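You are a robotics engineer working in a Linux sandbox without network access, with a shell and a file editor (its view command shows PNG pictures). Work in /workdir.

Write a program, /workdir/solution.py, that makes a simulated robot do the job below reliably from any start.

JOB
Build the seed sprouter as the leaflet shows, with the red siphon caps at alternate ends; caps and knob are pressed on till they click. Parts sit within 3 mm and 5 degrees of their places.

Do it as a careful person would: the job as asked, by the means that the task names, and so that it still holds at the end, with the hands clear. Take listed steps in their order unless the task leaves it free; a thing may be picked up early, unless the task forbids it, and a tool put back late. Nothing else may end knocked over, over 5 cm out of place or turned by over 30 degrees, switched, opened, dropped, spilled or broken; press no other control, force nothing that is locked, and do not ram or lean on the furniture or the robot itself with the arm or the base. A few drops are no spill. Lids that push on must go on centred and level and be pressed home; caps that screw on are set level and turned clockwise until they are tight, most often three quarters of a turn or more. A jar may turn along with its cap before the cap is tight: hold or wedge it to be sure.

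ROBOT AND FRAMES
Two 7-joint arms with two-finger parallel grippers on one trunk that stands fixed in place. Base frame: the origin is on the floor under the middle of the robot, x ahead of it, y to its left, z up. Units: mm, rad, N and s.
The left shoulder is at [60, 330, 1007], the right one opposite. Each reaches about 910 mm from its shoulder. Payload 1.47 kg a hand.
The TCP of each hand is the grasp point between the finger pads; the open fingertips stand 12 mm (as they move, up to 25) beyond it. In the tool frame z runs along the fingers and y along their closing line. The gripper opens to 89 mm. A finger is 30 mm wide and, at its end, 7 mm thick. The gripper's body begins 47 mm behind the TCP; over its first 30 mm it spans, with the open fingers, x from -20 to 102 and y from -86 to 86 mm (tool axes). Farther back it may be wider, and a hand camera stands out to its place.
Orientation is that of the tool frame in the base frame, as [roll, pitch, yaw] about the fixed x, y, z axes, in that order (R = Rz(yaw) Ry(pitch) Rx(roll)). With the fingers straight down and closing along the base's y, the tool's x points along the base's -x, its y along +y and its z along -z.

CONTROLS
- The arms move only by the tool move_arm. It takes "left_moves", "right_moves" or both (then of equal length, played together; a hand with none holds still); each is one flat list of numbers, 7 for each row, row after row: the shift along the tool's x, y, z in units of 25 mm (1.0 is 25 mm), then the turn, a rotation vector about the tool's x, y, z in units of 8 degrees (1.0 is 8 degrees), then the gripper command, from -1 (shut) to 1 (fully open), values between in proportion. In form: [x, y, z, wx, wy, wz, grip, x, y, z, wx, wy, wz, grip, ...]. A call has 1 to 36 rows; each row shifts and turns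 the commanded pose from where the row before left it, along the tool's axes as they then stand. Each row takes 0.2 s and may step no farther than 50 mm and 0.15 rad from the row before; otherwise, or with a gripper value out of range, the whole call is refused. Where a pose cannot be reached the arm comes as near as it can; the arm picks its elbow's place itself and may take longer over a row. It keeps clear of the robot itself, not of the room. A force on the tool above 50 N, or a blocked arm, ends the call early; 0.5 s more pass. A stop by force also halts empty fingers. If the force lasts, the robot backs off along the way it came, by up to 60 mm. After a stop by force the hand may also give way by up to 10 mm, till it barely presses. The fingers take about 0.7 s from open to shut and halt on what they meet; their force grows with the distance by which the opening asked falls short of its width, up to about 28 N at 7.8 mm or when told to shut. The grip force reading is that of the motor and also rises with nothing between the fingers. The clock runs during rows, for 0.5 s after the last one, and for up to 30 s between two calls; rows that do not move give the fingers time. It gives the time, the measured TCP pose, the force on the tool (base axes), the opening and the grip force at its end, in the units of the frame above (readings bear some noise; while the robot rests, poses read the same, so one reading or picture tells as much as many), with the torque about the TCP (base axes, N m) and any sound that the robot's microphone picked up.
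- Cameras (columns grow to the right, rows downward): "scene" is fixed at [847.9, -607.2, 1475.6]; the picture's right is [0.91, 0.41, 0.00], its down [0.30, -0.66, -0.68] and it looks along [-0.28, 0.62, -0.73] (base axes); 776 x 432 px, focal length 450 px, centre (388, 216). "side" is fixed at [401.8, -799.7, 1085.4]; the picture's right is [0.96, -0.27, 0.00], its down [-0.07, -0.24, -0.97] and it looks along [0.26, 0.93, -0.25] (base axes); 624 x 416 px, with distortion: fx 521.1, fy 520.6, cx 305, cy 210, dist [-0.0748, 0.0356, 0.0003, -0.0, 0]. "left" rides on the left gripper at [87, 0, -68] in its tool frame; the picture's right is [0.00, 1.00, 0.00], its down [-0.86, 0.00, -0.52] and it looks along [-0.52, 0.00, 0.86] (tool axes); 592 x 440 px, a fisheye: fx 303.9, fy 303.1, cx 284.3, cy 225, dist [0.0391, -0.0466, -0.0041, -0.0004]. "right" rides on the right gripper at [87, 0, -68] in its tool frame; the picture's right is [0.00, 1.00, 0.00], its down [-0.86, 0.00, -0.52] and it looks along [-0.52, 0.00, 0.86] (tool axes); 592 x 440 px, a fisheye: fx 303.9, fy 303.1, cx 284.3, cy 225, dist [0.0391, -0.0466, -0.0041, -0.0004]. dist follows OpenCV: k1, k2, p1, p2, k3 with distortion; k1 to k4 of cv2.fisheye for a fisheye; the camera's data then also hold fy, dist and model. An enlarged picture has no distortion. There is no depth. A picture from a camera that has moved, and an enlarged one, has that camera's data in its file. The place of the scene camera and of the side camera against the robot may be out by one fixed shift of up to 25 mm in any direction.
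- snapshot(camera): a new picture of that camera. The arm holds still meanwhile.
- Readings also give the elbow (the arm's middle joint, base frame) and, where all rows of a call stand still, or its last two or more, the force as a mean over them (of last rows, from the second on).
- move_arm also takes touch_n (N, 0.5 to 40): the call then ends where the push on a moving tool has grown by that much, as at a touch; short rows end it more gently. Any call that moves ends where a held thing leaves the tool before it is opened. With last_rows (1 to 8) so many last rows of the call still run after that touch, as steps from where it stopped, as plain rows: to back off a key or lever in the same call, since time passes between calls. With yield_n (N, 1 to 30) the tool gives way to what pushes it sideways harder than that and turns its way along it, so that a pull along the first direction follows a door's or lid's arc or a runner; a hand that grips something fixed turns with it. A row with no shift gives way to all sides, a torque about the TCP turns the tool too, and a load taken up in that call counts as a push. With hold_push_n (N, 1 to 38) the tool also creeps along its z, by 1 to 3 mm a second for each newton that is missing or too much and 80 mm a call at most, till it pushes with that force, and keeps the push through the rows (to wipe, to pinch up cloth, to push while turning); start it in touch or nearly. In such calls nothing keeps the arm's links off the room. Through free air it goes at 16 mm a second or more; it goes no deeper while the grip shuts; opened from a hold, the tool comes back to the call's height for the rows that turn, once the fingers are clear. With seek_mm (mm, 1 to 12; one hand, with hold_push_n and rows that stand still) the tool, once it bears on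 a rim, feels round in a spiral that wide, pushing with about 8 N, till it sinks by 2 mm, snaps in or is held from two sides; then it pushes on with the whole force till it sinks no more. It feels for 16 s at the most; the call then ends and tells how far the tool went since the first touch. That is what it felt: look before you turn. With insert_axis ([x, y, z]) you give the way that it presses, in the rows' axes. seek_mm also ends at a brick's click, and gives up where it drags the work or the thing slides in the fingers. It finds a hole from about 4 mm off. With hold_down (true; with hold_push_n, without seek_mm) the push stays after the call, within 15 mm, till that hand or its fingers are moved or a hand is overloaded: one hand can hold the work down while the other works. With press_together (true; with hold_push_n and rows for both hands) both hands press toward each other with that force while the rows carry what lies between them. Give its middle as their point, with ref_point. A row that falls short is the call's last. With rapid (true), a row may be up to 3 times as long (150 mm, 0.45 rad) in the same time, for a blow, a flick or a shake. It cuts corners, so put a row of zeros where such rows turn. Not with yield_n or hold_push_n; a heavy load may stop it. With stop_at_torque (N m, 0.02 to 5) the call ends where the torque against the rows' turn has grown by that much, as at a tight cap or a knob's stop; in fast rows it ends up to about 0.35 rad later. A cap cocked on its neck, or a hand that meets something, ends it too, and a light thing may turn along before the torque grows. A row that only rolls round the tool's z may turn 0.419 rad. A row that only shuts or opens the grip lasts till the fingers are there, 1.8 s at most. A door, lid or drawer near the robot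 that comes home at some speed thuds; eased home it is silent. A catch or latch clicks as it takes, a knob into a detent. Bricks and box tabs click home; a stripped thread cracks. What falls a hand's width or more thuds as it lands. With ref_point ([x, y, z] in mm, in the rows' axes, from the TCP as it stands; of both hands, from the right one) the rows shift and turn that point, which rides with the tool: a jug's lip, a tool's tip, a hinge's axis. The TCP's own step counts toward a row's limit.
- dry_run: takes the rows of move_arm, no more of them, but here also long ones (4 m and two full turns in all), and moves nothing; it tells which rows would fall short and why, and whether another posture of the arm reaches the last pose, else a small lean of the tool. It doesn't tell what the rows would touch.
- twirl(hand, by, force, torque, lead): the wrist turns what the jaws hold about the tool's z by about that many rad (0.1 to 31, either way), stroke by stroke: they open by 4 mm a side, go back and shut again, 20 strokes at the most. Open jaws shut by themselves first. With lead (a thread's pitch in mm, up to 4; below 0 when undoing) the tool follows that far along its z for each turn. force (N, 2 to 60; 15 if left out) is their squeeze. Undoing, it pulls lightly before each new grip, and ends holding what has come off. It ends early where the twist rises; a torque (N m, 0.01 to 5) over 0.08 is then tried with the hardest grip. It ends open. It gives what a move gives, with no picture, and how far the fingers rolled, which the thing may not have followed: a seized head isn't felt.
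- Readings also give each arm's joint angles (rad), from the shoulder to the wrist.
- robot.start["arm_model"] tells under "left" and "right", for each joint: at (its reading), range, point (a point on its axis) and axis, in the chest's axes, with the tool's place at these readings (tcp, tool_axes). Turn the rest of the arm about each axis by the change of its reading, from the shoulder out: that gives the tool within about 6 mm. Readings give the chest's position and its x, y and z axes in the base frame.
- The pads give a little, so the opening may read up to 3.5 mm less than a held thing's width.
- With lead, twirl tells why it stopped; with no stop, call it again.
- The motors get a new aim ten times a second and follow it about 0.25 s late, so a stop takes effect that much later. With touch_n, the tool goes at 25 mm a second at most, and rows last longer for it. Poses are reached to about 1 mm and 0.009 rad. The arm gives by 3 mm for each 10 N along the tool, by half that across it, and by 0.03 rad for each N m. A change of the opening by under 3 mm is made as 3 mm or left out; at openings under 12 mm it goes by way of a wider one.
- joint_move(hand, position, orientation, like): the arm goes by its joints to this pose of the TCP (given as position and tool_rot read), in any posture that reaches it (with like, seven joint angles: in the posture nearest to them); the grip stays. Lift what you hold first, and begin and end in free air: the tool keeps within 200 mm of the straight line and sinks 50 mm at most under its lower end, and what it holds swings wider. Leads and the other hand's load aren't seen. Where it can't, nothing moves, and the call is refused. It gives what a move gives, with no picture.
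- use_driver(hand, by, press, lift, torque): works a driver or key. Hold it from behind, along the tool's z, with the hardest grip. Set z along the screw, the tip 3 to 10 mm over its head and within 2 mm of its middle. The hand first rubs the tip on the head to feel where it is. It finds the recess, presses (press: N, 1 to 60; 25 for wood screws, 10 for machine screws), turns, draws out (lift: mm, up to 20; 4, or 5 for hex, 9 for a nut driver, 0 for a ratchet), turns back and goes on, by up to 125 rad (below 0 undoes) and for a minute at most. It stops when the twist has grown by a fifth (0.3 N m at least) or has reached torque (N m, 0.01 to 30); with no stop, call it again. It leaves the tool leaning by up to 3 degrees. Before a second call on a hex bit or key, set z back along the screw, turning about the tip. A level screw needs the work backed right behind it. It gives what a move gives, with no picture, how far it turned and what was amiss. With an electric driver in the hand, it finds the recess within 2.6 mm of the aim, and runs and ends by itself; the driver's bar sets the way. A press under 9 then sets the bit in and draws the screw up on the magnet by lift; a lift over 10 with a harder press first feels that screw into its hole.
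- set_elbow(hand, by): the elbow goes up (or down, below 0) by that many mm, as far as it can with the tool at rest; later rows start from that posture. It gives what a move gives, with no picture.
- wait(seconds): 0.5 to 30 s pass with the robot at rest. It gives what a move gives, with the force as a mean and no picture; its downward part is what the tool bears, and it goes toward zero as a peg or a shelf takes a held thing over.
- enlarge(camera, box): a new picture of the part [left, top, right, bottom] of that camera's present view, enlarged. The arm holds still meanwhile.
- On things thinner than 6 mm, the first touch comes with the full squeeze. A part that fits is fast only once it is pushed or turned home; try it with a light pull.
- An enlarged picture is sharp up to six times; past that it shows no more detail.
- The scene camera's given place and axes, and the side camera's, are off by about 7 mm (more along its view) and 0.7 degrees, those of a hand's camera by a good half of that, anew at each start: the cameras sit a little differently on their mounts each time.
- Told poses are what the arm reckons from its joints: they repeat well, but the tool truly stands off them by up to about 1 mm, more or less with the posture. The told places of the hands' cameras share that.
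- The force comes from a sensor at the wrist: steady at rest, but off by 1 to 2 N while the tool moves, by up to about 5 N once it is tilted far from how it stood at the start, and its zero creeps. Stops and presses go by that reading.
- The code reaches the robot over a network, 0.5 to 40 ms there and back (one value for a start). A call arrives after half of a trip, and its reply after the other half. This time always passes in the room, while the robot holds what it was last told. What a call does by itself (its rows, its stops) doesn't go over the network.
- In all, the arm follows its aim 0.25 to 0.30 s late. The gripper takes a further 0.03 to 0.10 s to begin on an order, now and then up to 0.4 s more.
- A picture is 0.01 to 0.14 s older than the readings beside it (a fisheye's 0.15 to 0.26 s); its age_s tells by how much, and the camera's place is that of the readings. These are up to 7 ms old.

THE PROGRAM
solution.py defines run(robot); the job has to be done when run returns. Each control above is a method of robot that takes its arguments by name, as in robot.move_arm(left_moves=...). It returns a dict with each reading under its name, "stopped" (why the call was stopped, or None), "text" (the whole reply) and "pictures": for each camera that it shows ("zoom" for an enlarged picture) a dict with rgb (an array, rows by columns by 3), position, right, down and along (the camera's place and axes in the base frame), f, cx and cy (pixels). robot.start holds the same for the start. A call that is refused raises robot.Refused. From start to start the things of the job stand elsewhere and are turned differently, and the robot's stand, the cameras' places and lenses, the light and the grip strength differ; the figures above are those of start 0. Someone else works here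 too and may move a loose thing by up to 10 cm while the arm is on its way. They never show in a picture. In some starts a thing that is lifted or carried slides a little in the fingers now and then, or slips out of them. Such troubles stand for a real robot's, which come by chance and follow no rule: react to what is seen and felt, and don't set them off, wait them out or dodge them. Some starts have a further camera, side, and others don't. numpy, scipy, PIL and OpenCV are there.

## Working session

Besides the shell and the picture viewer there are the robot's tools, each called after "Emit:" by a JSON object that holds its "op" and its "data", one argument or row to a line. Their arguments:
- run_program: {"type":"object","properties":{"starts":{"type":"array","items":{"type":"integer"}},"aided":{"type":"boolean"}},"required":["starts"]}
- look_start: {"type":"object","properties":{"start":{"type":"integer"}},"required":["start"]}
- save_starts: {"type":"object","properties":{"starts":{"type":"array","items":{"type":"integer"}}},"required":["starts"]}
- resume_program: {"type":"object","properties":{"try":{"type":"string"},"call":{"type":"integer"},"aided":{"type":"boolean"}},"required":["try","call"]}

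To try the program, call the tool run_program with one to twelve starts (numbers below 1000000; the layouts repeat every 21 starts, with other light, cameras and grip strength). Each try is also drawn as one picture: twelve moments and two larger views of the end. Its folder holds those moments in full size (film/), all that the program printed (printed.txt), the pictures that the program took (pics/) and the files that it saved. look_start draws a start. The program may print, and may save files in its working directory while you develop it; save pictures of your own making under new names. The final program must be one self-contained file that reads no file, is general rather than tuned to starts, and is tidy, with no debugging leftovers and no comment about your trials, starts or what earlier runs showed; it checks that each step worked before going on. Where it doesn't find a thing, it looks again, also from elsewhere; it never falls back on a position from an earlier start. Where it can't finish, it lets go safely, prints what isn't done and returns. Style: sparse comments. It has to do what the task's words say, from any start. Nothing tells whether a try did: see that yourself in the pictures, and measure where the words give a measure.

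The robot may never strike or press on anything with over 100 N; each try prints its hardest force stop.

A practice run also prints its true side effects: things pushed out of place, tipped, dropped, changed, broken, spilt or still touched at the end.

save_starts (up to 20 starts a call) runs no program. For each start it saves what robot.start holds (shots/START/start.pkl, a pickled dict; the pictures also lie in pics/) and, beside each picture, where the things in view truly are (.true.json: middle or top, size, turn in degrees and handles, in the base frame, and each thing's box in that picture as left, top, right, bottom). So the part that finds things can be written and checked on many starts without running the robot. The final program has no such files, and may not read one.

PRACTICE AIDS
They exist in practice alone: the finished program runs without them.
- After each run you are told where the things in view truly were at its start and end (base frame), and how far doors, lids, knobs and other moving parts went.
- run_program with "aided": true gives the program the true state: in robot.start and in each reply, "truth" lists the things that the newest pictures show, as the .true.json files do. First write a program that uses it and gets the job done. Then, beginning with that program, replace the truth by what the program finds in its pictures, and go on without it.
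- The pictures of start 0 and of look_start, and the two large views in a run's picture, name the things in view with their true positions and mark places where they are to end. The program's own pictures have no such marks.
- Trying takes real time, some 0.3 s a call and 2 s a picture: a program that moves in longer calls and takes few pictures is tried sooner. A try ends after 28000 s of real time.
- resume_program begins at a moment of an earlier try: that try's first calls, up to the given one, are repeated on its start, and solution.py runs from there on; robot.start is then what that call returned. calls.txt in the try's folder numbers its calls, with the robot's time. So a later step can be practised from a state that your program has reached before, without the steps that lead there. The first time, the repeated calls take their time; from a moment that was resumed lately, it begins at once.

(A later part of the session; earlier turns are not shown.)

```bash
cd /workdir/dev; cat e_arm.py f_plan.py
```

```text
# The arms.

ROW = np.r_[[25.0] * 3, [np.radians(8)] * 3]
OPEN, TIP = 88.8, 25.2
WRIST, WRIST_OFFSET, UPPER_ARM, FOREARM = 247.0, 76.0, 297.7, 351.2


def gaps(first, second):
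    """The distance (at least) between each box of one list and each of another; below 0 where they overlap."""
    (A, p), (B, q) = (map(np.array, zip(*boxes)) for boxes in (first, second))
    R = np.einsum("nji,mjk->nmki", A[:, :3, :3], B[:, :3, :3])
    t = np.einsum("nji,nmj->nmi", A[:, :3, :3], B[:, :3, 3] - A[:, None, :3, 3])
    own = np.broadcast_to(np.eye(3), R.shape)
    crossed = np.cross(own[:, :, :, None], R[:, :, None]).reshape(*t.shape[:2], 9, 3)
    axes = np.concatenate([own, R, unit(crossed + 1e-6)], 2)
    apart = np.abs(axes @ t[..., None]) - np.abs(axes) @ p[:, None, :, None]
    return (apart - np.abs(axes @ R.swapaxes(2, 3)) @ q[..., None]).max((2, 3))


def between(A, B, step, turn=0.13):
    """Poses on the straight way from A to B, without A."""
    shift, w = B[:3, 3] - A[:3, 3], offset(A, B)[3:]
    count = int(np.ceil(max(np.linalg.norm(shift) / step, np.linalg.norm(w) / turn, 0.5)))
    return [pose(A[:3, 3] + shift * t, A[:3, :3] @ rot(w * t)) for t in np.arange(1, count + 1) / count]


class Arm:
    def __init__(self, robot, name):
        self.robot, self.name = robot, name
        self.side = 1 if name == "left" else -1
        start = robot.start
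        chest = pose(start["chest position"], np.array(start["chest axes"]).T)
        self.shoulder = apply(chest, start["arm_model"][name]["point"][0])
        self.home = pose(self.shoulder + (320, 0, 50), hand_down(180, 10))
        self.heard = ""
        self.read(start)
        self.aim, self.opening = self.tcp, OPEN
        self.lens = start["pictures"][name]
        self.mount = inv(self.tcp) @ camera_pose(self.lens)
        self.balance, self.calibrated = 1.0, False
        self.load, self.held = None, None
        self.ground = None

    def read(self, reply):
        own = {key.split("_", 1)[1]: value for key, value in reply.items() if key.startswith(self.name + "_")}
        self.tcp = pose(own["position"], Rotation.from_euler("xyz", own["tool_rot"]).as_matrix())
        self.force, self.gap = np.array(own["contact_force"]), own["finger_gap"]
        self.stopped = reply["stopped"]
        self.heard += str(reply.get("heard") or "")
        if reply.get("heard"): note("HEARD", reply["heard"])  #dbg

    def twist(self, T):
        """The roll of the wrist, from where the camera points at the shoulder."""
        x, y, _ = apply(inv(T), self.shoulder)
        return self.side * np.arctan2(y, x) % TURN

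    def strain(self, T):
        """How near a pose is to the arm's limits: 0 is easy, 1 is out of reach."""
        x, y, z = apply(inv(T), self.shoulder)
        out, along = np.hypot(x, y) - WRIST_OFFSET, -z - WRIST
        stretch = np.clip(np.hypot(out, along), 200, UPPER_ARM + FOREARM - 1)
        bend = np.arctan2(out, along) - np.arccos((FOREARM ** 2 + stretch ** 2 - UPPER_ARM ** 2) / (2 * FOREARM * stretch))
        twist = np.degrees(self.twist(T))
        return max(ramp(stretch, 590, 640), ramp(stretch, 300, 240), ramp(bend, 0.85, 0.55), ramp(abs(twist - 170), 95, 148))

    def within_reach(self, T):
        """The pose itself, or the same one drawn in toward the shoulder until the arm can take it."""
        inward = unit((self.shoulder - T[:3, 3]) * (1, 1, 0))
        nearer = (shifted(T, inward * d) for d in range(0, 200, 8))
        return next((P for P in nearer if self.strain(P) < 0.97), T)

    def body(self, T, gap):
        """Boxes round the hand, its camera, the wrist and the forearm."""
        parts = [((69, 0, -98), (49, 28, 52)), ((-5, 0, -115), (47, 60, 38)), ((0, 0, -225), (48, 48, 75))]
        inward = unit(apply(inv(T), self.shoulder) * (1, 1, 0))
        wrist = apply(T, inward * WRIST_OFFSET - UP * WRIST)
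        x, y, _ = self.shoulder - wrist
        forearm = flat(*wrist, np.arctan2(y, x)) @ pose((110, 0, 0)), np.array([160.0, 50, 50])
        return [*hand_boxes(T, gap)[1:], forearm, *((T @ pose(c), np.array(half, float)) for c, half in parts)]

    def volume(self, T):
        return self.body(T, max(self.gap, self.opening)) + self.carried(T)

    def carried(self, T):
        return [self.load.shape.box(T @ self.held)] if self.load else []

    def sweep(self, A, B):
        """Poses from A to B that turn the way round which the wrist allows."""
        bearing = [np.arctan2(*(T[:3, 3] - self.shoulder)[1::-1]) for T in (A, B)]
        about = self.side * (self.twist(B) - self.twist(A)) + bearing[1] - bearing[0]
        about += wrap(yaw_of(B @ inv(A)) - about)
        rest = rotvec((rot(UP * about) @ A[:3, :3]).T @ B[:3, :3])
        shift = B[:3, 3] - A[:3, 3]
        count = int(max(np.linalg.norm(shift) / 34, (abs(about) + np.linalg.norm(rest)) / 0.12)) + 1
        return [pose(A[:3, 3] + shift * t, rot(UP * about * t) @ A[:3, :3] @ rot(rest * t))
                for t in np.arange(1, count + 1) / count]

    def rows(self, way):
        grip = 2 * self.opening / OPEN - 1
        rows = [np.r_[offset(A, B) / ROW, grip] for A, B in zip([self.aim, *way], way)]
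        return [{self.name + "_moves": np.concatenate(rows[i:i + 36]).tolist()} for i in range(0, len(rows), 36)]

    def follow(self, poses, step=45.0, rest=2, **options):
        """Moves through the poses; tells whether something stopped the hand."""
        way = [self.aim]
        for T in poses:
            way += between(way[-1], T, step)
        for rows in self.rows(way[1:] + way[-1:] * rest):
            self.read(self.robot.move_arm(**rows, **options))
            if self.stopped:
                break
        self.aim = way[-1]
        if self.stopped:
            passed = [T for A, B in zip(way, way[1:] + way[-1:]) for T in between(A, B, step / 12, 0.02)]
            self.aim = min(passed, key=lambda T: np.linalg.norm(T[:3, 3] - self.tcp[:3, 3]))
        miss = offset(self.aim, self.tcp)
        note("move", self.name, way[-1][:3, 3], miss * DEG, self.force, self.gap, (self.stopped or "")[:70], options)  #dbg
        if (np.linalg.norm(miss[:3]) > 4 or np.linalg.norm(miss[3:]) > 0.04) and np.linalg.norm(self.force) < 3:
            note("STRAYED")  #dbg
            self.aim = self.tcp
        return bool(self.stopped)

    def shift(self, v, **options):
        return self.follow([shifted(self.aim, v)], **options)

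    def lower(self, distance, force=3.0, step=2.0):
        return self.shift(-UP * distance, step=step, rest=1, touch_n=force)

    def align(self, T, tolerance=0.5):
        """Goes to a pose close by, and corrects what the joints fall short of it."""
        for _ in range(3):
            miss = offset(self.tcp, T)
            if np.linalg.norm(miss[:3] * (1, 1, 0.5)) < tolerance and np.linalg.norm(miss[3:]) < 0.012:
                return
            if self.follow([self.aim @ nudge(miss)], step=15.0):
                raise Trouble("the hand met something")

    def press(self, limit, done):
        """Presses down by steps, giving way sideways, until done() or the force is at its limit; then eases off."""
        rest = self.force
        for _ in range(25):
            push = self.force - rest
            if done() or push[2] > limit:
                break
            self.shift(np.r_[push[:2] / 3.5, -np.clip(limit / 8, 1, 2.5)], rest=1)
        reached = done()
        self.follow([pose(self.tcp[:3, 3], self.aim[:3, :3])], step=4.0)
        return reached or done()

    def grip(self, opening):
        self.opening = opening
        self.follow([], rest=3)

    def holds(self, shape):
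        return -min(2.0, shape.width / 2) < self.gap - shape.width < 1.5

    def view(self, picture, T):
        hand = hand_boxes(T, self.gap) + self.carried(T)
        return View(picture, T @ self.mount, hand, self.balance)

    def picture(self, points=None, margin=0.0):
        """A picture from the hand's camera; enlarged to the points, with a margin in mm, if any are given."""
        if points is None:
            return self.robot.snapshot(camera=self.name)["pictures"][self.name]
        whole = self.view(self.lens, self.tcp)
        size = np.array(whole.rgb.shape[1::-1])
        uv = np.clip(whole.project(points), 0, size)
        half = np.ptp(uv, axis=0).max() / 2 + margin * self.lens["f"] / np.linalg.norm(points - whole.eye, axis=1).mean()
        half = int(np.clip(half, 38, size[1] / 2))
        u, v = np.clip((uv.min(0) + uv.max(0)) / 2, half, size - half).astype(int).tolist()
        return self.robot.enlarge(camera=self.name, box=[u - half, v - half, u + half, v + half])["pictures"]["zoom"]

    def look(self, points=None, margin=0.0):
        return self.view(self.picture(points, margin), self.tcp)

    def calibrate(self):
        """Finds how the camera sits on its mount from the outline of the open fingers, and its colour cast."""
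        picture = self.picture(apply(self.tcp, FINGERS.start), 8)
        fit = Fit([View(picture, self.mount)], FINGERS, np.eye(4), spread(8, 8, 0.4, 0.4), (12, 8, 5, 3, 1.5, 1))
        note("fingers", self.name, fit.score, offset(np.eye(4), fit.pose) * DEG)  #dbg
        if fit.score < 0.55:
            return False
        self.mount = inv(fit.pose) @ self.mount
        rgb = self.picture()["rgb"].reshape(-1, 3) + 1.0
        grey = rgb[(rgb.max(1) < 1.35 * rgb.min(1)) & (rgb[:, 1] > np.median(rgb[:, 1])) & (rgb.max(1) < 250)]
        if len(grey) > 1000:
            self.balance = np.median(grey.mean(1, keepdims=True) / grey, 0)
        return True


# What stands where, and how the hands get to it.

ORDER = [TRAY, DIVIDER, CAP] * 3 + [TANK, LID, KNOB]
LEANS = (0, 8, -8, 16, -16, 24, -24)


class Part:
    def __init__(self, shape, T):
        self.shape, self.pose = shape, T
        self.turn_known = shape is not TRAY


def tool_on(grip, lean):
    """The tool's pose in a part's frame; a leaning hand holds a small part near the low corner of its pads."""
    x, y, z, yaw, room = grip
    R = hand_down(yaw, lean)
    along = -np.sign(lean) * min(room, abs(lean) / 2)
    z += (15 - abs(along)) * np.sin(np.radians(abs(lean)))
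    return pose((x, y, z) - R @ (along, 0, TIP), R)


def opening_for(shape):
    return shape.width + (12 if shape is DIVIDER else 15)


class Scene:
    def __init__(self):
        self.board = None
        self.loose = []
        self.holders = []
        self.stack = []
        self.top = None

    @property
    def ground(self):
        return self.board[2, 3] + BOARD.height

    def stack_height(self):
        """How far the underside of the stack's top part is above the board."""
        return sum(shape.height - FOOT for shape in self.stack[:-1])

    def stack_box(self, depth=0.0):
        top = self.stack[-1].height + (PIN_TOP - LID.height) * (self.stack[-1] is LID) - depth
        below = self.stack_height()
        return self.top @ pose((0, 0, (top - below) / 2)), np.array([68, 48, (top + below) / 2])

    def stack_boxes(self):
        if not self.stack:
            return []
        shape = self.stack[-1]
        if shape is LID:
            return [self.stack_box(PIN_TOP - LID.height + 4)]
        walls = [((x, 0, 19), (1.5, 48, 19)) for x in (-66.5, 66.5)] + [((0, y, 19), (68, 1.5, 19)) for y in (-46.5, 46.5)]
        return [self.stack_box(shape.height), *((self.top @ pose(c), np.array(half)) for c, half in walls)]

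    def room(self):
        """The leaflet behind the board, and the space beyond the board's ends."""
        leaflet = self.board @ pose((280, 0, 135), rot((0, np.radians(35), 0))), np.array([15.0, 200, 175])
        ends = [(self.board @ pose((0, y, 300)), np.array([500.0, 50, 400])) for y in (-700, 680)]
        return [leaflet, *ends]

    def obstacles(self, but=None):
        parts = [part.shape.box(part.pose) for part in self.loose if part is not but]
        return self.room() + self.stack_boxes() + parts

    def effort(self, arm, T, shape, rise, obstacles):
        """How awkward it is to come down to a tool pose; infinite where it can't be done."""
        strain = max(arm.strain(T), arm.strain(raised(T, rise)))
        if strain >= 1:
            return np.inf
        room = gaps(arm.body(T, opening_for(shape)), obstacles).min()
        return strain ** 2 + 2 * ramp(room, 12, 0) ** 2 if room > 1 else np.inf

    def plan(self, part, targets, arms):
        """The easiest way to bring a part to one of the targets: the arm, and the part's and tool's poses."""
        shape, obstacles = part.shape, self.obstacles(part)
        best = np.inf, None
        for arm in arms:
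            for lean in LEANS:
                for grip in shape.grips:
                    G = tool_on(grip, lean)
                    cost = abs(lean) / 25 + (shape is DIVIDER) * abs(grip[1]) / 20
                    choice = []
                    for poses, rise in (([part.pose], 45), (targets, 50)):
                        poses = [T @ S for T in poses for S in shape.turns]
                        if cost < best[0]:
                            costs = [self.effort(arm, T @ G, shape, rise, obstacles) + 0.02 * abs(arm.twist(T @ G) - 3)
                                     for T in poses]
                            cost += min(costs)
                            choice.append(poses[np.argmin(costs)])
                    if cost < best[0]:
                        best = cost, (arm, G, *choice)
        return best

    def route(self, arm, B):
        """The lowest way to B on which the hand and its load stay in reach and clear of things."""
        A = arm.aim
        obstacles = self.obstacles(arm.load) + [BOARD.box(self.board)] + self.holders
        margin = min(15, *(gaps(arm.volume(T), obstacles).min() - 1 for T in (A, B)))
        straight = arm.sweep(A, B)
        along = np.arange(1, len(straight) + 1) / len(straight)
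        for rise in (0, 25, 50, 80, 120, 170, 230):
            for climb in (0.5, 0.25, 0.0):
                level = max(A[2, 3], B[2, 3]) + rise
                heights = np.interp(along, (0, climb, 1 - climb, 1), (A[2, 3], level, level, B[2, 3]))
                way = [arm.within_reach(at_height(T, z)) for T, z in zip(straight[:-1], heights)] + [B]
                if not climb:
                    way = [arm.within_reach(at_height(A, level)), *way[:-1], arm.within_reach(at_height(B, level)), B]
                way = [T for P, Q in zip([A, *way], way) for T in between(P, Q, 45)]
                if all(arm.strain(T) < 1 and gaps(arm.volume(T), obstacles).min() >= margin for T in way[:-1]):
                    return way
        raise Trouble("there is no clear way for the hand")

    def free_places(self, shape, yaws, but=None):
        """Poses all over the board, with the distance from each to the fixed things and to every loose part."""
        places = [at_height(self.board @ flat(x, y, 0, yaw), self.ground) for yaw in yaws
                  for y in np.arange(-330, 331, 10) for x in np.arange(-145, 140, 5 if shape in CONTAINERS else 10)]
        extent = np.abs(np.array([inv(self.board)[:3, :3] @ T[:3, :3] for T in places])) @ shape.half
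        inside = np.abs(apply(inv(self.board), [T[:3, 3] for T in places]))[:, 0] + extent[:, 0] < BOARD.half[0] - 4
        places = [T for T, ok in zip(places, inside) if ok]
        boxes = [shape.box(T) for T in places]
        fixed = gaps(boxes, self.room() + self.holders + ([self.stack_box()] if self.stack else [])).min(1)
        return places, fixed, {part: gaps(boxes, [part.shape.box(part.pose)])[:, 0] for part in self.loose if part is not but}

    def seats(self, shape):
        """The poses in which a part belongs on the stack. A tray goes on the one below end for end."""
        below = self.stack[-1]
        if shape is CAP:
            return [self.top @ flat(*POST[:2], FLOOR - 0.6)]
        if shape in (DIVIDER, KNOB):
            return [self.top @ flat(0, 0, FLOOR if shape is DIVIDER else LID.height)]
        return [self.top @ S @ flat(0, 0, below.height - FOOT, np.pi) for S in below.turns]

    def nearest(self, shape):
        parts = [part for part in self.loose if part.shape is shape]
        return sorted(parts, key=lambda part: np.linalg.norm(part.pose[:2, 3] - self.top[:2, 3]))

    def rehearse(self, site, gone, arms):
        """The effort of the whole build at a site."""
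        trial = copy.copy(self)
        trial.loose, trial.stack, trial.top = [part for part in self.loose if part not in gone], [BASIN], site
        total = 0
        for shape in ORDER:
            for part in trial.nearest(shape)[:1]:
                total += min(trial.plan(part, trial.seats(shape), arms)[0], 10)
                trial.loose.remove(part)
            if shape in (TRAY, TANK, LID):
                trial.top, trial.stack = trial.seats(shape)[0], [*trial.stack, shape]
        return total

    def building_site(self, basin, arms):
        """A place for the basin that both arms reach, and the small parts that are in its way."""
        places, fixed, apart = self.free_places(BASIN, np.radians([90, 60, 120, 0]), basin)
        xy = np.array([T[:2, 3] for T in places])
        reach = np.max([np.linalg.norm(xy - arm.shoulder[:2], axis=1) for arm in arms], 0)
        cost = (np.maximum(reach - 620, 0) / 70) ** 3 + 0.5 * np.abs([T[0, 0] for T in places]) + 5 * ramp(fixed, 40, 15)
        near = {part: gap < (45 if part.shape is KNOB else 32) for part, gap in apart.items() if part.shape.round}
        for part, gap in apart.items():
            if part in near:
                cost += np.where(near[part], 1.2, 0.3 * ramp(gap, 70, 30))
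            else:
                cost += 3 * ramp(gap, 35, 10) + 100 * (gap < 10)
        options = []
        for _ in range(5):
            i = np.argmin(cost)
            in_way = [part for part in near if near[part][i]]
            options.append((cost[i] + 0.5 * self.rehearse(places[i], [basin, *in_way], arms), places[i], in_way))
            cost[np.linalg.norm(xy - xy[i], axis=1) < 28] = np.inf
        return min(options, key=lambda option: option[0])[1:]

    def resting_places(self, part, arms, keep_off=()):
        """Free places on the board where a part can be put down and taken up again, the handiest first."""
        shape = part.shape
        places, fixed, apart = self.free_places(shape, [0] if shape.round else np.radians([0, 45, 90, 135]), part)
        xy = np.array([T[:2, 3] for T in places])
        reach = np.max([np.linalg.norm(xy - arm.shoulder[:2], axis=1) for arm in arms], 0)
        gap = np.min([fixed, *apart.values()], 0)
        cost = ramp(reach, 640, 740) * 3 + 3 * ramp(gap, 40, 10) + np.linalg.norm(xy - part.pose[:2, 3], axis=1) / 300
        cost += 3 * (np.abs(apply(inv(self.board), [T[:3, 3] for T in places])[:, 0]) > BOARD.half[0] - 25)
        for box in [*keep_off, *([self.stack_box()] if self.stack else [])]:
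            cost += 5 * ramp(gaps([shape.box(T) for T in places], [box])[:, 0], 70, 30)
        return [places[i] for i in np.argsort(cost)[:1] if gap[i] > 8]
```

```bash
cd /workdir/dev; cat g_job.py tracer.py t.py
```

```text
# The job.

OVERLOOKS = ((-110, -340), (-10, -220), (-110, -80), (-110, 80), (0, 200), (-110, 340), (0, 450))
GOOD_FIT = {BASIN: 0.4, TRAY: 0.4, TANK: 0.4, LID: 0.35, DIVIDER: 0.28, CAP: 0.35, KNOB: 0.3}
DITHER = ((0, 0, 0), (0, 0, 0), (1.3, 0, 0), (-1.3, 0, 0), (0, 1.3, 0), (0, -1.3, 0))


class Job:
    def __init__(self, robot):
        self.robot = robot
        self.arms = [Arm(robot, "right"), Arm(robot, "left")]
        self.scene = Scene()
        self.done = []

    # Moving.

    def go(self, arm, T):
        way = self.scene.route(arm, T) if self.scene.board is not None else arm.sweep(arm.aim, T)
        if arm.follow(way):
            raise Trouble(f"the {arm.name} hand was stopped on its way")

    def travel(self, arm, T):
        for other in self.arms:
            if other is not arm and np.linalg.norm(other.aim[:3, 3] - other.home[:3, 3]) > 20:
                self.go(other, other.home)
        self.go(arm, T)

    def clear_pose(self, arm, T):
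        """The pose nearest above T in which the hand is in reach and well clear of things."""
        for rise in range(0, 250, 10):
            P = arm.within_reach(raised(T, rise))
            if arm.strain(P) < 1 and gaps(arm.volume(P), self.scene.obstacles(arm.load)).min() > 10:
                return P
        raise Trouble("there is no place to look from")

    # Looking.

    def overlook(self, x, y):
        arm = self.arms[int(y > 40)]
        R = hand_down(180, 31)
        arm.opening = OPEN
        self.travel(arm, arm.within_reach(pose((x, y, 1130) - R @ arm.mount[:3, 3], R)))
        if not arm.calibrated:
            arm.calibrated = arm.calibrate()
        return arm.look()

    def survey(self):
        """Looks the table over and finds the stack and the parts that are still to be fitted."""
        scene, views = self.scene, []
        if scene.board is None:
            views = [self.overlook(600, 300), self.overlook(600, -200)]
            scene.board = find_board(views)
        for x, y in OVERLOOKS:
            x, y, _ = apply(scene.board, (x, y, 0))
            if all(np.linalg.norm(view.eye[:2] - (x, y)) > 60 for view in views):
                views.append(self.overlook(x, y))
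        if scene.stack:
            scene.top = find_stack(views, scene.stack[-1], scene.top)
        wanted = Counter([BASIN, *ORDER]) - Counter(self.done)
        found = find_parts(views, scene.board, wanted, scene.stack_box() if scene.stack else None)
        scene.loose = [Part(shape, T) for shape, poses in found.items() for T in poses[:wanted[shape]]]
        note("survey", scene.board[:3, 3], {s.name: [T[:3, 3].round() for T in v] for s, v in found.items()})  #dbg
        if not scene.holders:
            scene.holders = [(at_height(T, scene.ground + 4), np.array([6.0, 38, 4])) for T in found[DIVIDER][:3]]

    def ground(self, arm):
        """The board's height as this arm knows it, and how uncertain that is."""
        return (self.scene.ground, 2.5) if arm.ground is None else (arm.ground, 0.4)

    def refit(self, arm, part, view):
        """Measures a loose part in a close picture."""
        shape, (ground, doubt) = part.shape, self.ground(arm)
        boxes = [p.shape.box(p.pose) for p in self.scene.loose if p is not part] + self.scene.stack_boxes()
        guess = part.pose
        if shape in CONTAINERS and tilt_of(guess) > 5:
            trust = spread(8, 5, 4, 5)
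        elif abs(guess[2, 3] - ground) > 8:
            guess, trust = flat(*guess[:3, 3], yaw_of(guess)), spread(8, 3, 0.5, 5)
        else:
            guess, trust = flat(*guess[:2, 3], ground, yaw_of(guess)), spread(8, doubt, 0.5, 0.5 if shape.round else 5)
        fit = Fit([view], shape, guess, trust, (12, 8, 5, 3, 1.5, 1.2), boxes)
        note("refit", shape.name, fit.score, fit.count, fit.pose[:3, 3], offset(part.pose, fit.pose) * DEG, view=view, fit=fit, shape=shape)  #dbg
        if fit.score < GOOD_FIT[shape]:
            raise Trouble(f"the {shape.name} is not where it was seen")
        part.pose = fit.pose
        if not part.turn_known:
            sign = post_end(view, part.pose)
            note("post", sign)  #dbg
            part.turn_known = abs(sign) > 0.12
            if sign < 0:
                part.pose = part.pose @ flat(0, 0, 0, np.pi)

    def inspect(self, arm, part, T):
        """Looks at a loose part from close by, with the hand turned as in T."""
        shape = part.shape
        top = apply(part.pose, UP * shape.height)
        distance = 60 if shape.round else 85 if shape is DIVIDER else 125
        arm.opening = opening_for(shape) if shape.round else 60 if shape is DIVIDER else OPEN
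        self.travel(arm, self.clear_pose(arm, pose(top - T[:3, :3] @ (0 if shape.round else 12, 0, distance), T[:3, :3])))
        self.refit(arm, part, arm.look(shape.corners(part.pose), 14))

    def look_at_stack(self, arm, near):
        """A picture from a place near a pose from which the stack's top shows past the load."""
        scene = self.scene
        rim = apply(scene.top, np.c_[outline(68, 48, 0, 0, 8, 6), np.full(28, scene.stack[-1].height)])
        best = -1, None
        for x, y, z in itertools.product((0, -40, -80, 40), (0, -60, 60, -120, 120), (0, 40)):
            T = raised(shifted(near, unit(near[:3, :2].T * (1, 1, 0)).T @ (x, y)), z)
            if arm.strain(T) < 0.97 and gaps(arm.volume(T), scene.obstacles(arm.load)).min() > 8:
                view = arm.view(arm.lens, T)
                seen = view.shows(view.project(rim), 25) & ~view.hidden(rim, view.hand)
                best = max(best, (seen.mean() - np.linalg.norm((x, y, z)) / 400, T), key=lambda option: option[0])
        self.travel(arm, near if best[1] is None else best[1])
        return arm.look(rim, 10)

    def fit_top(self, arm, view, height=0.3, tilt=0.3):
        scene, (ground, doubt) = self.scene, self.ground(arm)
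        guess = flat(*scene.top[:2, 3], ground + scene.stack_height(), yaw_of(scene.top))
        fit = Fit([view], scene.stack[-1], guess, spread(5, doubt + height, tilt, 3), (8, 5, 3, 1.5, 1.2))
        note("stack", scene.stack[-1].name, fit.score, fit.count, fit.pose[:3, 3], offset(scene.top, fit.pose) * DEG, view=view, fit=fit, shape=scene.stack[-1])  #dbg
        if fit.score < 0.3:
            raise Trouble("the sprouter is not where it was")
        return fit.pose

    def measure_load(self, arm, suspicious=False):
        """Measures how the held part sits between the pads; a small slide needs clear evidence."""
        shape = arm.load.shape
        if not arm.holds(shape):
            raise Trouble(f"the {shape.name} slipped out of the fingers")
        guess = arm.tcp @ arm.held
        view = arm.look() if shape.half[0] > 20 else arm.look(shape.corners(guess), 6)
        view.hand = hand_boxes(arm.tcp, shape.width - 1)
        R, p = arm.held[:3, :3], arm.held[:3, 3] - (0, 0, TIP - 7)
        carry = np.block([[R, np.cross(p, R.T).T], [0 * R, R]])
        fits = [Fit([view], shape, guess, carry.T @ np.diag(np.r_[x, 0.4, z, np.radians([0.7, pitch, 0.7])] ** -2.0) @ carry, reaches)
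                for x, z, pitch, reaches in ((0.7, 0.3, 0.8, (2, 1.5, 1)), (4, 4, 9, (10, 7, 5, 3, 1.5, 1)))]
        for fit in fits: note("load", shape.name, fit.score, fit.merit, fit.count, arm.gap, offset(np.eye(4), pose((0, 0, 7 - TIP)) @ inv(arm.tcp) @ fit.pose @ inv(arm.held) @ pose((0, 0, TIP - 7))) * DEG, view=view, fit=fit, shape=shape)  #dbg
        slid = fits[1].merit > fits[0].merit * (1 if suspicious else 1.2) + 2
        if slid: note("SLID")  #dbg
        arm.held = inv(arm.tcp) @ fits[int(slid)].pose

    # Handling.

    def take(self, part, targets):
        """Picks a part up in a grasp that can also set it on one of the targets; gives the arm."""
        scene, shape = self.scene, part.shape
        looked = None
        for attempt in range(4):
            plan = scene.plan(part, targets, self.arms)[1]
            if not plan:
                raise Trouble(f"no grasp serves for the {shape.name}")
            arm, G, P, _ = plan
            turn = np.linalg.norm(offset(arm.tcp, P @ G)[3:])
            if looked is arm and part.turn_known and (shape in CONTAINERS or turn < 0.6):
                break
            self.inspect(arm, part, P @ G)
            looked = arm
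        G = inv(part.pose) @ P @ G
        note("take", shape.name, arm.name, 180 - tilt_of(G), (part.pose @ G)[:3, 3])  #dbg
        arm.opening = opening_for(shape)
        rise = 30
        self.travel(arm, raised(part.pose @ G, rise))
        view = arm.look() if shape.half[0] > 20 else arm.look(shape.corners(part.pose), 6)
        self.refit(arm, part, view)
        T = part.pose @ G
        arm.align(raised(T, rise), 0.8)
        if shape.round or shape is LID:
            depth = shape.grips[0][2] - (LID.height if shape is LID else 0)
            if arm.lower(rise - 5, 6, 5) or not arm.lower(depth + 11, 3, 1.5):
                raise Trouble(f"the fingers did not come down beside the {shape.name}")
            felt = arm.tcp[2, 3] + depth - T[2, 3]
            note("felt", felt, part.pose[2, 3] + felt, arm.force)  #dbg
            if shape is CAP and abs(part.pose[2, 3] - scene.ground) < 6:
                arm.ground = part.pose[2, 3] + felt
                self.refit(arm, part, view)
            T = at_height(part.pose @ G, T[2, 3] + felt)
            arm.align(T, 0.8)
        elif arm.lower(rise, 6, 5):
            raise Trouble(f"the fingers did not come down beside the {shape.name}")
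        arm.grip(0)
        note("gripped", arm.gap, arm.force, offset(T, arm.tcp) * DEG)  #dbg
        if not arm.holds(shape):
            raise Trouble(f"the fingers missed the {shape.name}")
        miss = offset(arm.tcp, part.pose @ G)
        arm.load, arm.held = part, nudge(miss * (1, 0, 1, 0, 1, 0)) @ inv(G)
        arm.shift(UP * (30 if shape.round else 40), step=10)
        self.measure_load(arm)  #dbg
        return arm

    def placing(self, arm, targets):
        """The handiest of the poses that the held part may take."""
        shape = arm.load.shape
        obstacles = self.scene.obstacles(arm.load)
        poses = [T @ S for T in targets for S in shape.turns]
        costs = [self.scene.effort(arm, T @ inv(arm.held), shape, 45, obstacles) for T in poses]
        if min(costs) == np.inf:
            raise Trouble(f"the {shape.name} can't be set down as it is held")
        return poses[np.argmin(costs)]

    def let_go(self, arm, rise):
        shape = arm.load.shape
        arm.load = None
        arm.grip(opening_for(shape))
        arm.shift(UP * rise, step=10)

    def put_down(self, arm, targets):
        """Sets the held part on the board."""
        part = arm.load
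        Q = self.placing(arm, targets)
        self.travel(arm, raised(Q @ inv(arm.held), 25))
        self.measure_load(arm)
        arm.align(raised(Q @ inv(arm.held), 12), 1.0)
        arm.lower(24)
        part.pose = arm.tcp @ arm.held
        note("put", part.pose[:3, 3], arm.force)  #dbg
        self.let_go(arm, 35)

    def insert(self, arm, T, hover):
        """Lowers the held part onto its seat, the tool ending in T; tells whether it went home."""
        shape = arm.load.shape
        entry = {CAP: 15, DIVIDER: 34, KNOB: 15}.get(shape, 10)
        self.travel(arm, raised(T, hover))
        arm.align(raised(T, hover), 1.0)
        if arm.lower(hover - entry, 5, 5):
            return False
        arm.align(raised(T, entry))
        arm.heard = ""

        def seated():
            return arm.tcp[2, 3] - T[2, 3] < (3.5 if shape.round else 2)

        def clicked():
            return "snap" in arm.heard or "click" in arm.heard

        touched = arm.lower(entry + 7, 4, 1.5)
        note("touch", shape.name, arm.tcp[:3, 3] - T[:3, 3], arm.force)  #dbg
        if not (touched and (seated() or arm.press(12 if shape.round else 5, seated))):
            return False
        home = not shape.round or arm.press(34, clicked)
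        note("pressed", shape.name, home, arm.tcp[:3, 3] - T[:3, 3], arm.force)  #dbg
        return home

    def fit_on(self, arm):
        """Sets the held part in its place on the stack."""
        scene, part = self.scene, arm.load
        shape = part.shape
        hover = {CAP: 45, DIVIDER: 48, KNOB: 28}.get(shape, 30)
        for attempt, dither in enumerate(DITHER):
            Q = self.placing(arm, scene.seats(shape))
            seat = inv(scene.top) @ Q
            top = self.fit_top(arm, self.look_at_stack(arm, raised(Q @ inv(arm.held), hover)))
            scene.top = flat(*top[:3, 3], yaw_of(top))
            self.measure_load(arm, attempt > 0)
            T = scene.top @ seat @ inv(arm.held) @ pose(dither)
            if self.insert(arm, T, hover):
                break
            note("RETRY")  #dbg
            arm.follow([at_height(arm.aim, T[2, 3] + hover)], step=10)
        else:
            raise Trouble(f"the {shape.name} does not go home")
        if not arm.holds(shape):
            raise Trouble(f"the {shape.name} slipped out of the fingers")
        self.let_go(arm, hover)
        scene.loose.remove(part)
        self.done.append(shape)
        if shape in (TRAY, TANK, LID):
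            scene.top = scene.top @ seat
            scene.stack.append(shape)
        view = self.look_at_stack(arm, raised(arm.aim, 20))
        if shape in (TRAY, TANK, LID):
            self.fit_top(arm, view, 3, 3)
        else:
            top = self.fit_top(arm, view)
            fit = Fit([view], shape, top @ seat, spread(1.5, 1.5, 1, 1), (4, 2, 1.2), scene.stack_boxes()[1:])
            note("check", shape.name, fit.score, fit.count, offset(top @ seat, fit.pose) * DEG, view=view, fit=fit, shape=shape)  #dbg

    # The steps.

    def set_up_basin(self):
        scene = self.scene
        basin = next((part for part in scene.loose if part.shape is BASIN), None)
        if not basin:
            raise Trouble("the drip basin is not in sight")
        site, in_way = scene.building_site(basin, self.arms)
        for part in in_way:
            places = scene.resting_places(part, self.arms, [BASIN.box(site)])
            self.put_down(self.take(part, places), places)
        self.put_down(self.take(basin, [site]), [site])
        scene.loose.remove(basin)
        scene.stack, scene.top = [BASIN], flat(*basin.pose[:3, 3], yaw_of(basin.pose))
        self.done.append(BASIN)

    def add(self, shape):
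        scene = self.scene
        parts = scene.nearest(shape)
        if not parts:
            raise Trouble(f"no {shape.name} is in sight")
        self.fit_on(self.take(parts[0], scene.seats(shape)))

    def free_hands(self):
        for arm in self.arms:
            if arm.load and arm.holds(arm.load.shape):
                self.put_down(arm, [arm.load.pose])
            arm.load = None
            if arm.aim[2, 3] < 1000:
                arm.grip(max(arm.gap, arm.opening) + 8 if arm.opening < 80 else OPEN)
                arm.follow([arm.within_reach(raised(arm.aim, 40))], step=10)

    def build(self):
        steps = [BASIN, *ORDER]
        failures, known = 0, False
        while len(self.done) < len(steps):
            shape, before = steps[len(self.done)], len(self.done)
            try:
                if not known:
                    self.free_hands()
                    self.survey()
                known = False
                self.set_up_basin() if shape is BASIN else self.add(shape)
                failures, known = 0, True
            except Trouble as trouble:
                note("TROUBLE", trouble)  #dbg
                print("trouble:", trouble)  #dbg
                failures += 1
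                if failures > 3:
                    raise


def run(robot):
    job = Job(robot)
    try:
        job.build()
    except Trouble as trouble:
        print("Not done:", trouble)
    job.free_hands()
    for arm in job.arms:
        job.go(arm, arm.home)


# ---- development tracer ----
import pickle as _pickle, time as _time, traceback as _tb
DEG = np.array([1, 1, 1, 57.3, 57.3, 57.3])
_LOG = {"calls": [], "notes": [], "fits": []}


def _fmt(a):
    if isinstance(a, np.ndarray):
        return "[" + " ".join("%.1f" % x for x in a.ravel()) + "]"
    if isinstance(a, (float, np.floating)):
        return "%.2f" % a
    if isinstance(a, dict):
        return "{" + ", ".join("%s: %s" % (k, _fmt(v)) for k, v in a.items()) + "}"
    if isinstance(a, (list, tuple)):
        return "(" + " ".join(map(_fmt, a)) + ")"
    return str(a)


def note(*a, view=None, fit=None, shape=None):
    line = "%d " % len(_LOG["calls"]) + " ".join(map(_fmt, a))
    if view is not None:
        line += " <%d>" % len(_LOG["fits"])
        _LOG["fits"].append(dict(call=view.picture.get("_call"), camera=view.camera, hand=view.hand, pose=fit.pose,
                                 shape=shape.name, line=line, edges=fit.edges, support=fit.support))
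    _LOG["notes"].append(line)


class _Spy:
    def __init__(self, robot):
        self._robot, self.start, self.Refused = robot, robot.start, robot.Refused
        _LOG["start"] = robot.start

    def __getattr__(self, name):
        def call(**kw):
            try:
                reply = getattr(self._robot, name)(**kw)
            except self.Refused as e:
                _LOG["calls"].append((name, kw, {"refused": str(e)}))
                note("REFUSED", str(e))
                raise
            kept = dict(reply)
            kept["pictures"] = {k: {**p, "rgb": cv2.imencode(".png", p["rgb"])[1]} for k, p in (reply.get("pictures") or {}).items()}
            for p in (reply.get("pictures") or {}).values():
                p["_call"] = len(_LOG["calls"])
            _LOG["calls"].append((name, kw, kept))
            return reply
        return call


_run = run


def run(robot):
    t0 = _time.process_time()
    try:
        _run(_Spy(robot))
    except Exception:
        note("CRASH", _tb.format_exc())
        print(_tb.format_exc()[-600:])
    print("calls", len(_LOG["calls"]), "pictures", sum(c[0] in ("snapshot", "enlarge") for c in _LOG["calls"]),
          "cpu %.0f" % (_time.process_time() - t0))
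    open("notes.txt", "w").write("\n".join(_LOG["notes"]) + "\n")
    _pickle.dump(_LOG, open("log.pkl", "wb"))
import pickle,glob,sys,os
for f in sorted(glob.glob('/workdir/dev/[a-h]_*.py')): exec(compile(open(f).read(),f,'exec'))
np.set_printoptions(precision=2,suppress=True,linewidth=170)
def draw(view,shape,T,fit=None,scale=1,img=None,gamma=0.7):
    im=(255*(view.rgb/255).clip(0,1)**gamma).astype('uint8') if img is None else img
    if scale!=1 and img is None: im=cv2.resize(im,None,fx=scale,fy=scale,interpolation=cv2.INTER_CUBIC)
    idx=edge_clues(view,shape,T,2,())[4]
    for i in idx:
        a,b=[(view.project(apply(T,p))+.5)*scale-.5 for p in (shape.start[i]*.75+shape.end[i]*.25,shape.start[i]*.25+shape.end[i]*.75)]
        cv2.line(im,tuple(np.int32(a*16)),tuple(np.int32(b*16)),(255,0,255),1,cv2.LINE_AA,4)
    return im
def show(ims,cols,size=None,out='/tmp/m.png'):
    if size: ims=[cv2.resize(i,(size,int(size*i.shape[0]/i.shape[1])),interpolation=cv2.INTER_AREA) for i in ims]
    h=max(i.shape[0] for i in ims); w=max(i.shape[1] for i in ims)
    W=np.zeros((h*((len(ims)+cols-1)//cols),w*cols,3),'uint8')
    for k,i in enumerate(ims): W[k//cols*h:k//cols*h+i.shape[0],k%cols*w:k%cols*w+i.shape[1]]=i
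    cv2.imwrite(out,W[...,::-1])
def things(L):
    T={(t['name'],tuple(t['centre'])):t for l in L for t in l[4]}
    return [t for k,t in sorted(T.items())]
def tpose(t): return flat(*t['centre'][:2],t['centre'][2]-t['size'][2]/2,np.radians(t['yaw']))
D=[1,1,1,57.3,57.3,57.3]
def rect(v,T,x0,x1,y0,y1,z,k=14,g=5):
    xs,ys=np.meshgrid(np.arange(x0,x1,1/k),np.arange(y1,y0,-1/k))
    im=v.sample(v.project(apply(T,np.dstack([xs,ys,xs*0+z]))))
    im=(255*(im/np.percentile(im,99.9)).clip(0,1)**.8).astype('uint8')
    for x in range(int(x0),int(x1)):
        if x%g==0: im[::4,int((x-x0)*k)]=(255,0,255)
    for y in range(int(y0)+1,int(y1)):
        if y%g==0: im[int((y1-y)*k),::4]=(255,0,255)
    return im
def fcal(L,h):
    l=[l for l in L if l[0]=='fingers' and l[1]==h][0]
    C=inv(l[2])@camera_pose(l[3]); v=View(l[3],C)
    f=Fit([v],FINGERS,np.eye(4),spread(8,8,.4,.4),(12,8,5,3,1.5,1))
    return inv(C)@inv(f.pose)@C
DEG=np.array(D)
def note(*a,**k): pass
SH={s.name:s for s in (BASIN,TRAY,TANK,LID,DIVIDER,CAP,KNOB)}
def load(run):
    return pickle.load(open(glob.glob(f'/workdir/runs/{run}/log.pkl')[0],'rb'))
def pic(L,call):
    p=dict(list(L['calls'][call][2]['pictures'].values())[0]); p['rgb']=cv2.imdecode(p['rgb'],1); return p
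def fitview(L,i):
    f=L['fits'][i]; return View(pic(L,f['call']),f['camera'],f['hand']),SH[f['shape']],f['pose']
def drawfit(L,i,size=500,crop=None):
    v,sh,T=fitview(L,i); im=draw(v,sh,T,scale=2)
    if crop:
        c=(v.project(apply(T,sh.middle))*2).astype(int); x,y=np.clip(c-crop,0,np.array(im.shape[1::-1])-2*crop); im=im[y:y+2*crop,x:x+2*crop]
    im=cv2.resize(im,(size,int(size*im.shape[0]/im.shape[1])),interpolation=cv2.INTER_AREA)
    cv2.putText(im,'%d %s'%(i,L['fits'][i]['line'][:34]),(4,14),0,.45,(255,255,0),1); return im
```

```bash
cd /workdir/runs; ls; ls 008_start1; for s in 1 3 4 5 6 7; do echo == $s; grep -E 'RETRY|SLID|STRAYED|TROUBLE|HEARD|CRASH|REFUSED' 008_start$s/notes.txt | cut -c1-160; done
```

```text
002_start1
003_start1
004_start1
005_start1
006_start0
006_start14
006_start4
007_start1
007_start2
008_start1
008_start3
008_start4
008_start5
008_start6
008_start7
calls.txt
film
film.png
log.pkl
notes.txt
pics
printed.txt
solution.py
== 1
34 SLID
36 SLID
107 HEARD snap
182 HEARD snap
188 STRAYED
254 HEARD snap
294 HEARD thud
294 TROUBLE the right hand was stopped on its way
301 STRAYED
308 STRAYED
312 TROUBLE the lid is not where it was seen
332 TROUBLE the lid is not where it was seen
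352 TROUBLE the lid is not where it was seen
== 3
68 SLID
112 HEARD snap
121 TROUBLE the seed tray is not where it was seen
172 SLID
210 HEARD snap
251 SLID
286 HEARD snap
314 STRAYED
360 HEARD snap
== 4
89 SLID
123 HEARD snap
157 STRAYED
164 SLID
197 HEARD snap
246 STRAYED
267 HEARD snap
275 STRAYED
347 HEARD snap
== 5
81 RETRY
119 HEARD snap
191 HEARD snap
231 SLID
269 HEARD snap
355 HEARD snap
== 6
35 SLID
60 CRASH Traceback (most recent call last):
== 7
122 HEARD snap
198 HEARD snap
236 SLID
271 HEARD snap
277 STRAYED
348 HEARD snap
```

```bash
cd /workdir/runs; tail -75 008_start1/notes.txt | cut -c1-220
```

```text
278 pressed water tank True [0.3 -0.5 -0.2] [-0.7 0.1 1.4]
279 move left [546.6 48.9 936.7] [1.5 1.6 -0.1 0.1 0.7 0.2] [-0.6 -0.2 0.7] 18.00  {}
280 move left [546.6 48.9 966.7] [1.1 1.7 0.3 0.1 0.7 0.2] [-0.5 -0.2 0.3] 18.00  {}
281 move left [546.6 48.9 986.7] [0.6 1.8 0.3 0.1 0.7 0.2] [-0.5 -0.1 0.5] 18.00  {}
282 stack water tank 0.76 152 [591.7 48.0 890.1] [0.2 0.4 -0.2 -0.0 -0.2 0.3] <94>
283 move left [380.1 330.0 1056.9] [-1.6 -0.5 2.6 -0.6 0.2 0.5] [-0.1 -0.1 0.6] 18.00  {}
284 move right [691.1 -77.6 888.0] [-0.7 0.0 0.9 0.1 -0.2 -0.3] [-0.8 0.2 0.2] 88.80  {}
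285 refit lid 0.82 94 [717.6 -83.7 757.1] [-0.8 -0.3 -0.4 -1.1 -0.2 -0.1] <95>
285 take lid right 8.00 [718.0 -83.7 793.7]
286 move right [718.0 -83.7 823.7] [-0.6 0.4 0.6 0.1 0.1 -0.4] [-0.5 0.1 0.5] 22.80  {}
287 refit lid 0.82 69 [717.4 -83.5 756.6] [-0.1 0.2 -0.6 0.5 0.0 -0.0] <96>
288 move right [718.0 -83.7 798.7] [-0.9 0.4 0.5 0.1 0.1 -0.4] [-0.4 0.2 0.7] 22.80  {touch_n: 6}
289 move right [718.0 -83.7 786.2] [-0.5 -0.3 -0.1 0.1 0.1 -0.4] [-0.5 -0.2 1.8] 22.80 stopped in row 8 (right hand): the force on the tool changed by as muc {touch_n: 3}
289 felt 0.27 756.86 [-0.5 -0.2 1.8]
290 move right [718.4 -84.2 793.4] [-0.5 -0.3 0.2 -0.2 -0.0 -0.4] [-0.6 0.3 0.6] 22.80  {}
291 move right [718.4 -84.2 793.4] [-0.6 -0.2 0.2 0.3 0.1 -0.3] [-0.5 0.5 1.0] 8.00  {}
291 gripped 8.00 [-0.5 0.5 1.0] [-0.1 0.1 0.3 0.2 -0.0 0.1]
292 move right [718.4 -84.2 833.4] [-1.0 0.4 -0.2 0.3 0.1 -0.3] [-0.2 0.0 0.0] 8.00  {}
293 load lid 0.83 112.77 62 8.00 [0.2 0.0 -0.1 -0.5 0.4 -0.3] <97>
293 load lid 0.84 113.21 61 8.00 [0.2 -0.0 -0.3 -0.6 0.5 -0.4] <98>
294 HEARD thud
294 move right [488.0 109.0 1029.8] [-2.2 -0.2 -0.9 0.2 -0.1 -0.8] [-0.7 0.5 1.2] 0.00 stopped in row 10 (right hand): the held thing left the tool; the comm {}
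294 TROUBLE the right hand was stopped on its way
295 move right [526.5 -266.1 1022.5] [1.4 1.6 -0.2 0.5 -0.4 -0.7] [-0.6 -0.1 0.8] 88.80  {}
297 move right [626.3 -145.9 1022.5] [-0.1 0.2 -0.9 0.5 -0.4 -0.7] [-0.3 0.0 0.8] 88.80  {}
299 move right [526.1 -6.1 1022.5] [-1.1 2.0 -2.0 0.5 -0.4 -0.7] [-0.5 -0.1 1.0] 88.80  {}
301 move right [379.9 -330.0 1056.9] [2.5 4.5 -0.4 0.3 -0.1 -0.7] [-0.5 -0.3 0.8] 88.80  {}
301 STRAYED
302 move left [525.9 149.7 1025.7] [-2.8 2.0 -0.7 -0.8 -0.0 0.0] [0.4 -0.2 0.3] 88.80  {}
304 move left [635.7 269.9 1025.7] [-2.2 3.1 0.3 -0.8 0.1 0.2] [0.3 -0.4 0.3] 88.80  {}
306 move left [525.4 409.7 1025.7] [-2.0 2.6 2.2 -0.8 0.1 0.2] [0.3 -0.3 0.3] 88.80  {}
308 move left [635.2 519.9 1025.7] [-1.4 3.7 3.4 -0.8 0.1 0.2] [0.1 -0.4 0.3] 88.80  {}
308 STRAYED
309 find_stack 0.57 [591.8 47.7 890.1]
309 survey [675.3 70.4 739.6] {drip basin: (), seed tray: (), water tank: (), lid: ([684.0 -47.0 763.0]), divider: (), siphon cap: (), knob: ([636.0 -255.0 757.0])}
310 move left [380.1 330.0 1056.9] [-0.2 -0.8 -0.2 0.2 0.1 0.1] [-0.2 0.0 0.6] 88.80  {}
311 move right [673.2 -59.1 895.6] [-0.5 0.5 0.8 -0.0 -0.1 -0.0] [-0.5 -0.1 0.6] 88.80  {}
312 refit lid 0.19 108 [684.0 -47.3 755.4] [0.0 -2.2 -7.4 -11.7 0.4 0.2] <99>
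312 TROUBLE the lid is not where it was seen
313 move right [673.2 -59.1 895.6] [-0.5 0.6 0.6 -0.0 -0.1 -0.0] [-0.8 -0.2 0.7] 88.80  {}
314 move right [673.2 -59.1 935.6] [-0.5 0.3 0.5 -0.0 -0.1 -0.0] [-0.5 -0.5 0.5] 88.80  {}
315 move right [526.5 -266.1 1022.5] [-0.6 -0.7 0.2 0.0 0.1 0.1] [-0.8 -0.4 0.4] 88.80  {}
317 move right [626.3 -145.9 1022.5] [-0.4 -0.7 0.3 0.0 -0.0 0.1] [-0.7 -0.2 0.1] 88.80  {}
319 move right [526.1 -6.1 1022.5] [-0.2 -0.3 0.4 -0.2 -0.0 -0.2] [-0.4 -0.7 0.6] 88.80  {}
321 move right [379.9 -330.0 1056.9] [-0.2 0.3 0.2 -0.1 -0.1 -0.1] [-1.0 0.0 0.6] 88.80  {}
322 move left [525.9 149.7 1025.7] [-0.1 0.1 0.2 0.0 0.1 -0.0] [0.3 -0.3 0.4] 88.80  {}
324 move left [635.7 269.9 1025.7] [-0.3 -0.3 -0.2 0.0 0.1 -0.0] [0.4 -0.2 0.2] 88.80  {}
326 move left [525.4 409.7 1025.7] [-0.9 0.1 0.0 -0.0 0.1 0.0] [0.3 -0.2 0.5] 88.80  {}
328 move left [635.2 519.9 1025.7] [-0.4 -0.2 -0.4 0.1 0.1 -0.0] [0.4 -0.1 0.3] 88.80  {}
329 find_stack 0.52 [592.0 48.0 890.0]
329 survey [675.3 70.4 739.6] {drip basin: (), seed tray: (), water tank: (), lid: ([684.0 -47.0 763.0]), divider: (), siphon cap: (), knob: ([637.0 -254.0 757.0])}
330 move left [380.1 330.0 1056.9] [-1.1 0.5 0.3 0.2 0.1 -0.1] [0.1 0.0 0.5] 88.80  {}
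331 move right [673.1 -58.4 895.9] [0.1 0.6 0.5 -0.1 0.2 0.0] [-0.7 -0.2 0.5] 88.80  {}
332 refit lid 0.19 108 [683.5 -47.6 755.4] [-0.8 -2.1 -7.8 -11.2 0.2 0.0] <100>
332 TROUBLE the lid is not where it was seen
333 move right [673.1 -58.4 895.9] [0.1 0.6 0.3 -0.1 0.2 0.0] [-0.4 -0.4 0.7] 88.80  {}
334 move right [673.1 -58.4 935.9] [-0.3 0.6 1.1 -0.1 0.2 0.0] [-0.5 -0.4 0.8] 88.80  {}
335 move right [526.5 -266.1 1022.5] [-0.5 0.2 0.3 -0.2 0.1 0.1] [-0.5 -0.1 0.5] 88.80  {}
337 move right [626.3 -145.9 1022.5] [-0.9 -0.4 0.6 -0.2 0.1 0.1] [-0.6 -0.5 0.3] 88.80  {}
339 move right [526.1 -6.1 1022.5] [-0.4 0.2 0.8 -0.2 0.1 0.1] [-0.7 -0.6 0.6] 88.80  {}
341 move right [379.9 -330.0 1056.9] [0.4 1.0 0.1 0.1 -0.1 -0.1] [-0.4 -0.2 0.7] 88.80  {}
342 move left [525.9 149.7 1025.7] [-0.7 1.4 -0.8 0.1 0.3 -0.0] [0.3 0.1 0.4] 88.80  {}
344 move left [635.7 269.9 1025.7] [-1.1 0.2 -0.4 0.1 0.1 0.1] [0.5 -0.2 0.4] 88.80  {}
346 move left [525.4 409.7 1025.7] [-1.5 1.2 -0.8 0.1 0.1 -0.0] [0.5 0.0 0.4] 88.80  {}
348 move left [635.2 519.9 1025.7] [-0.9 1.0 -0.8 0.1 0.1 0.1] [0.5 -0.2 0.2] 88.80  {}
349 find_stack 0.57 [591.6 47.7 889.8]
349 survey [675.3 70.4 739.6] {drip basin: (), seed tray: (), water tank: (), lid: ([684.0 -47.0 762.0]), divider: (), siphon cap: (), knob: ([637.0 -255.0 756.0] [546.0 95.0 753.0])}
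350 move left [380.1 330.0 1056.9] [-2.2 1.0 0.4 -0.0 0.2 0.2] [-0.2 0.1 0.7] 88.80  {}
351 move right [672.7 -58.7 894.7] [0.5 1.4 1.7 -0.4 -0.1 -0.1] [-0.4 0.2 0.5] 88.80  {}
352 refit lid 0.20 108 [683.6 -47.6 755.3] [-0.8 -2.1 -6.7 -11.4 0.6 0.1] <101>
352 TROUBLE the lid is not where it was seen
353 move right [672.7 -58.7 894.7] [0.7 1.4 1.4 -0.2 0.0 -0.1] [-0.4 0.0 0.4] 88.80  {}
354 move right [672.7 -58.7 934.7] [0.7 1.3 1.1 -0.2 0.0 -0.1] [-0.6 -0.1 0.6] 88.80  {}
355 move right [379.9 -330.0 1056.9] [0.0 1.0 1.1 -0.2 0.0 0.2] [-0.3 0.0 0.7] 88.80  {}
356 move left [380.1 330.0 1056.9] [-1.8 1.1 0.2 -0.0 0.2 0.2] [-0.1 0.1 0.7] 88.80  {}
```

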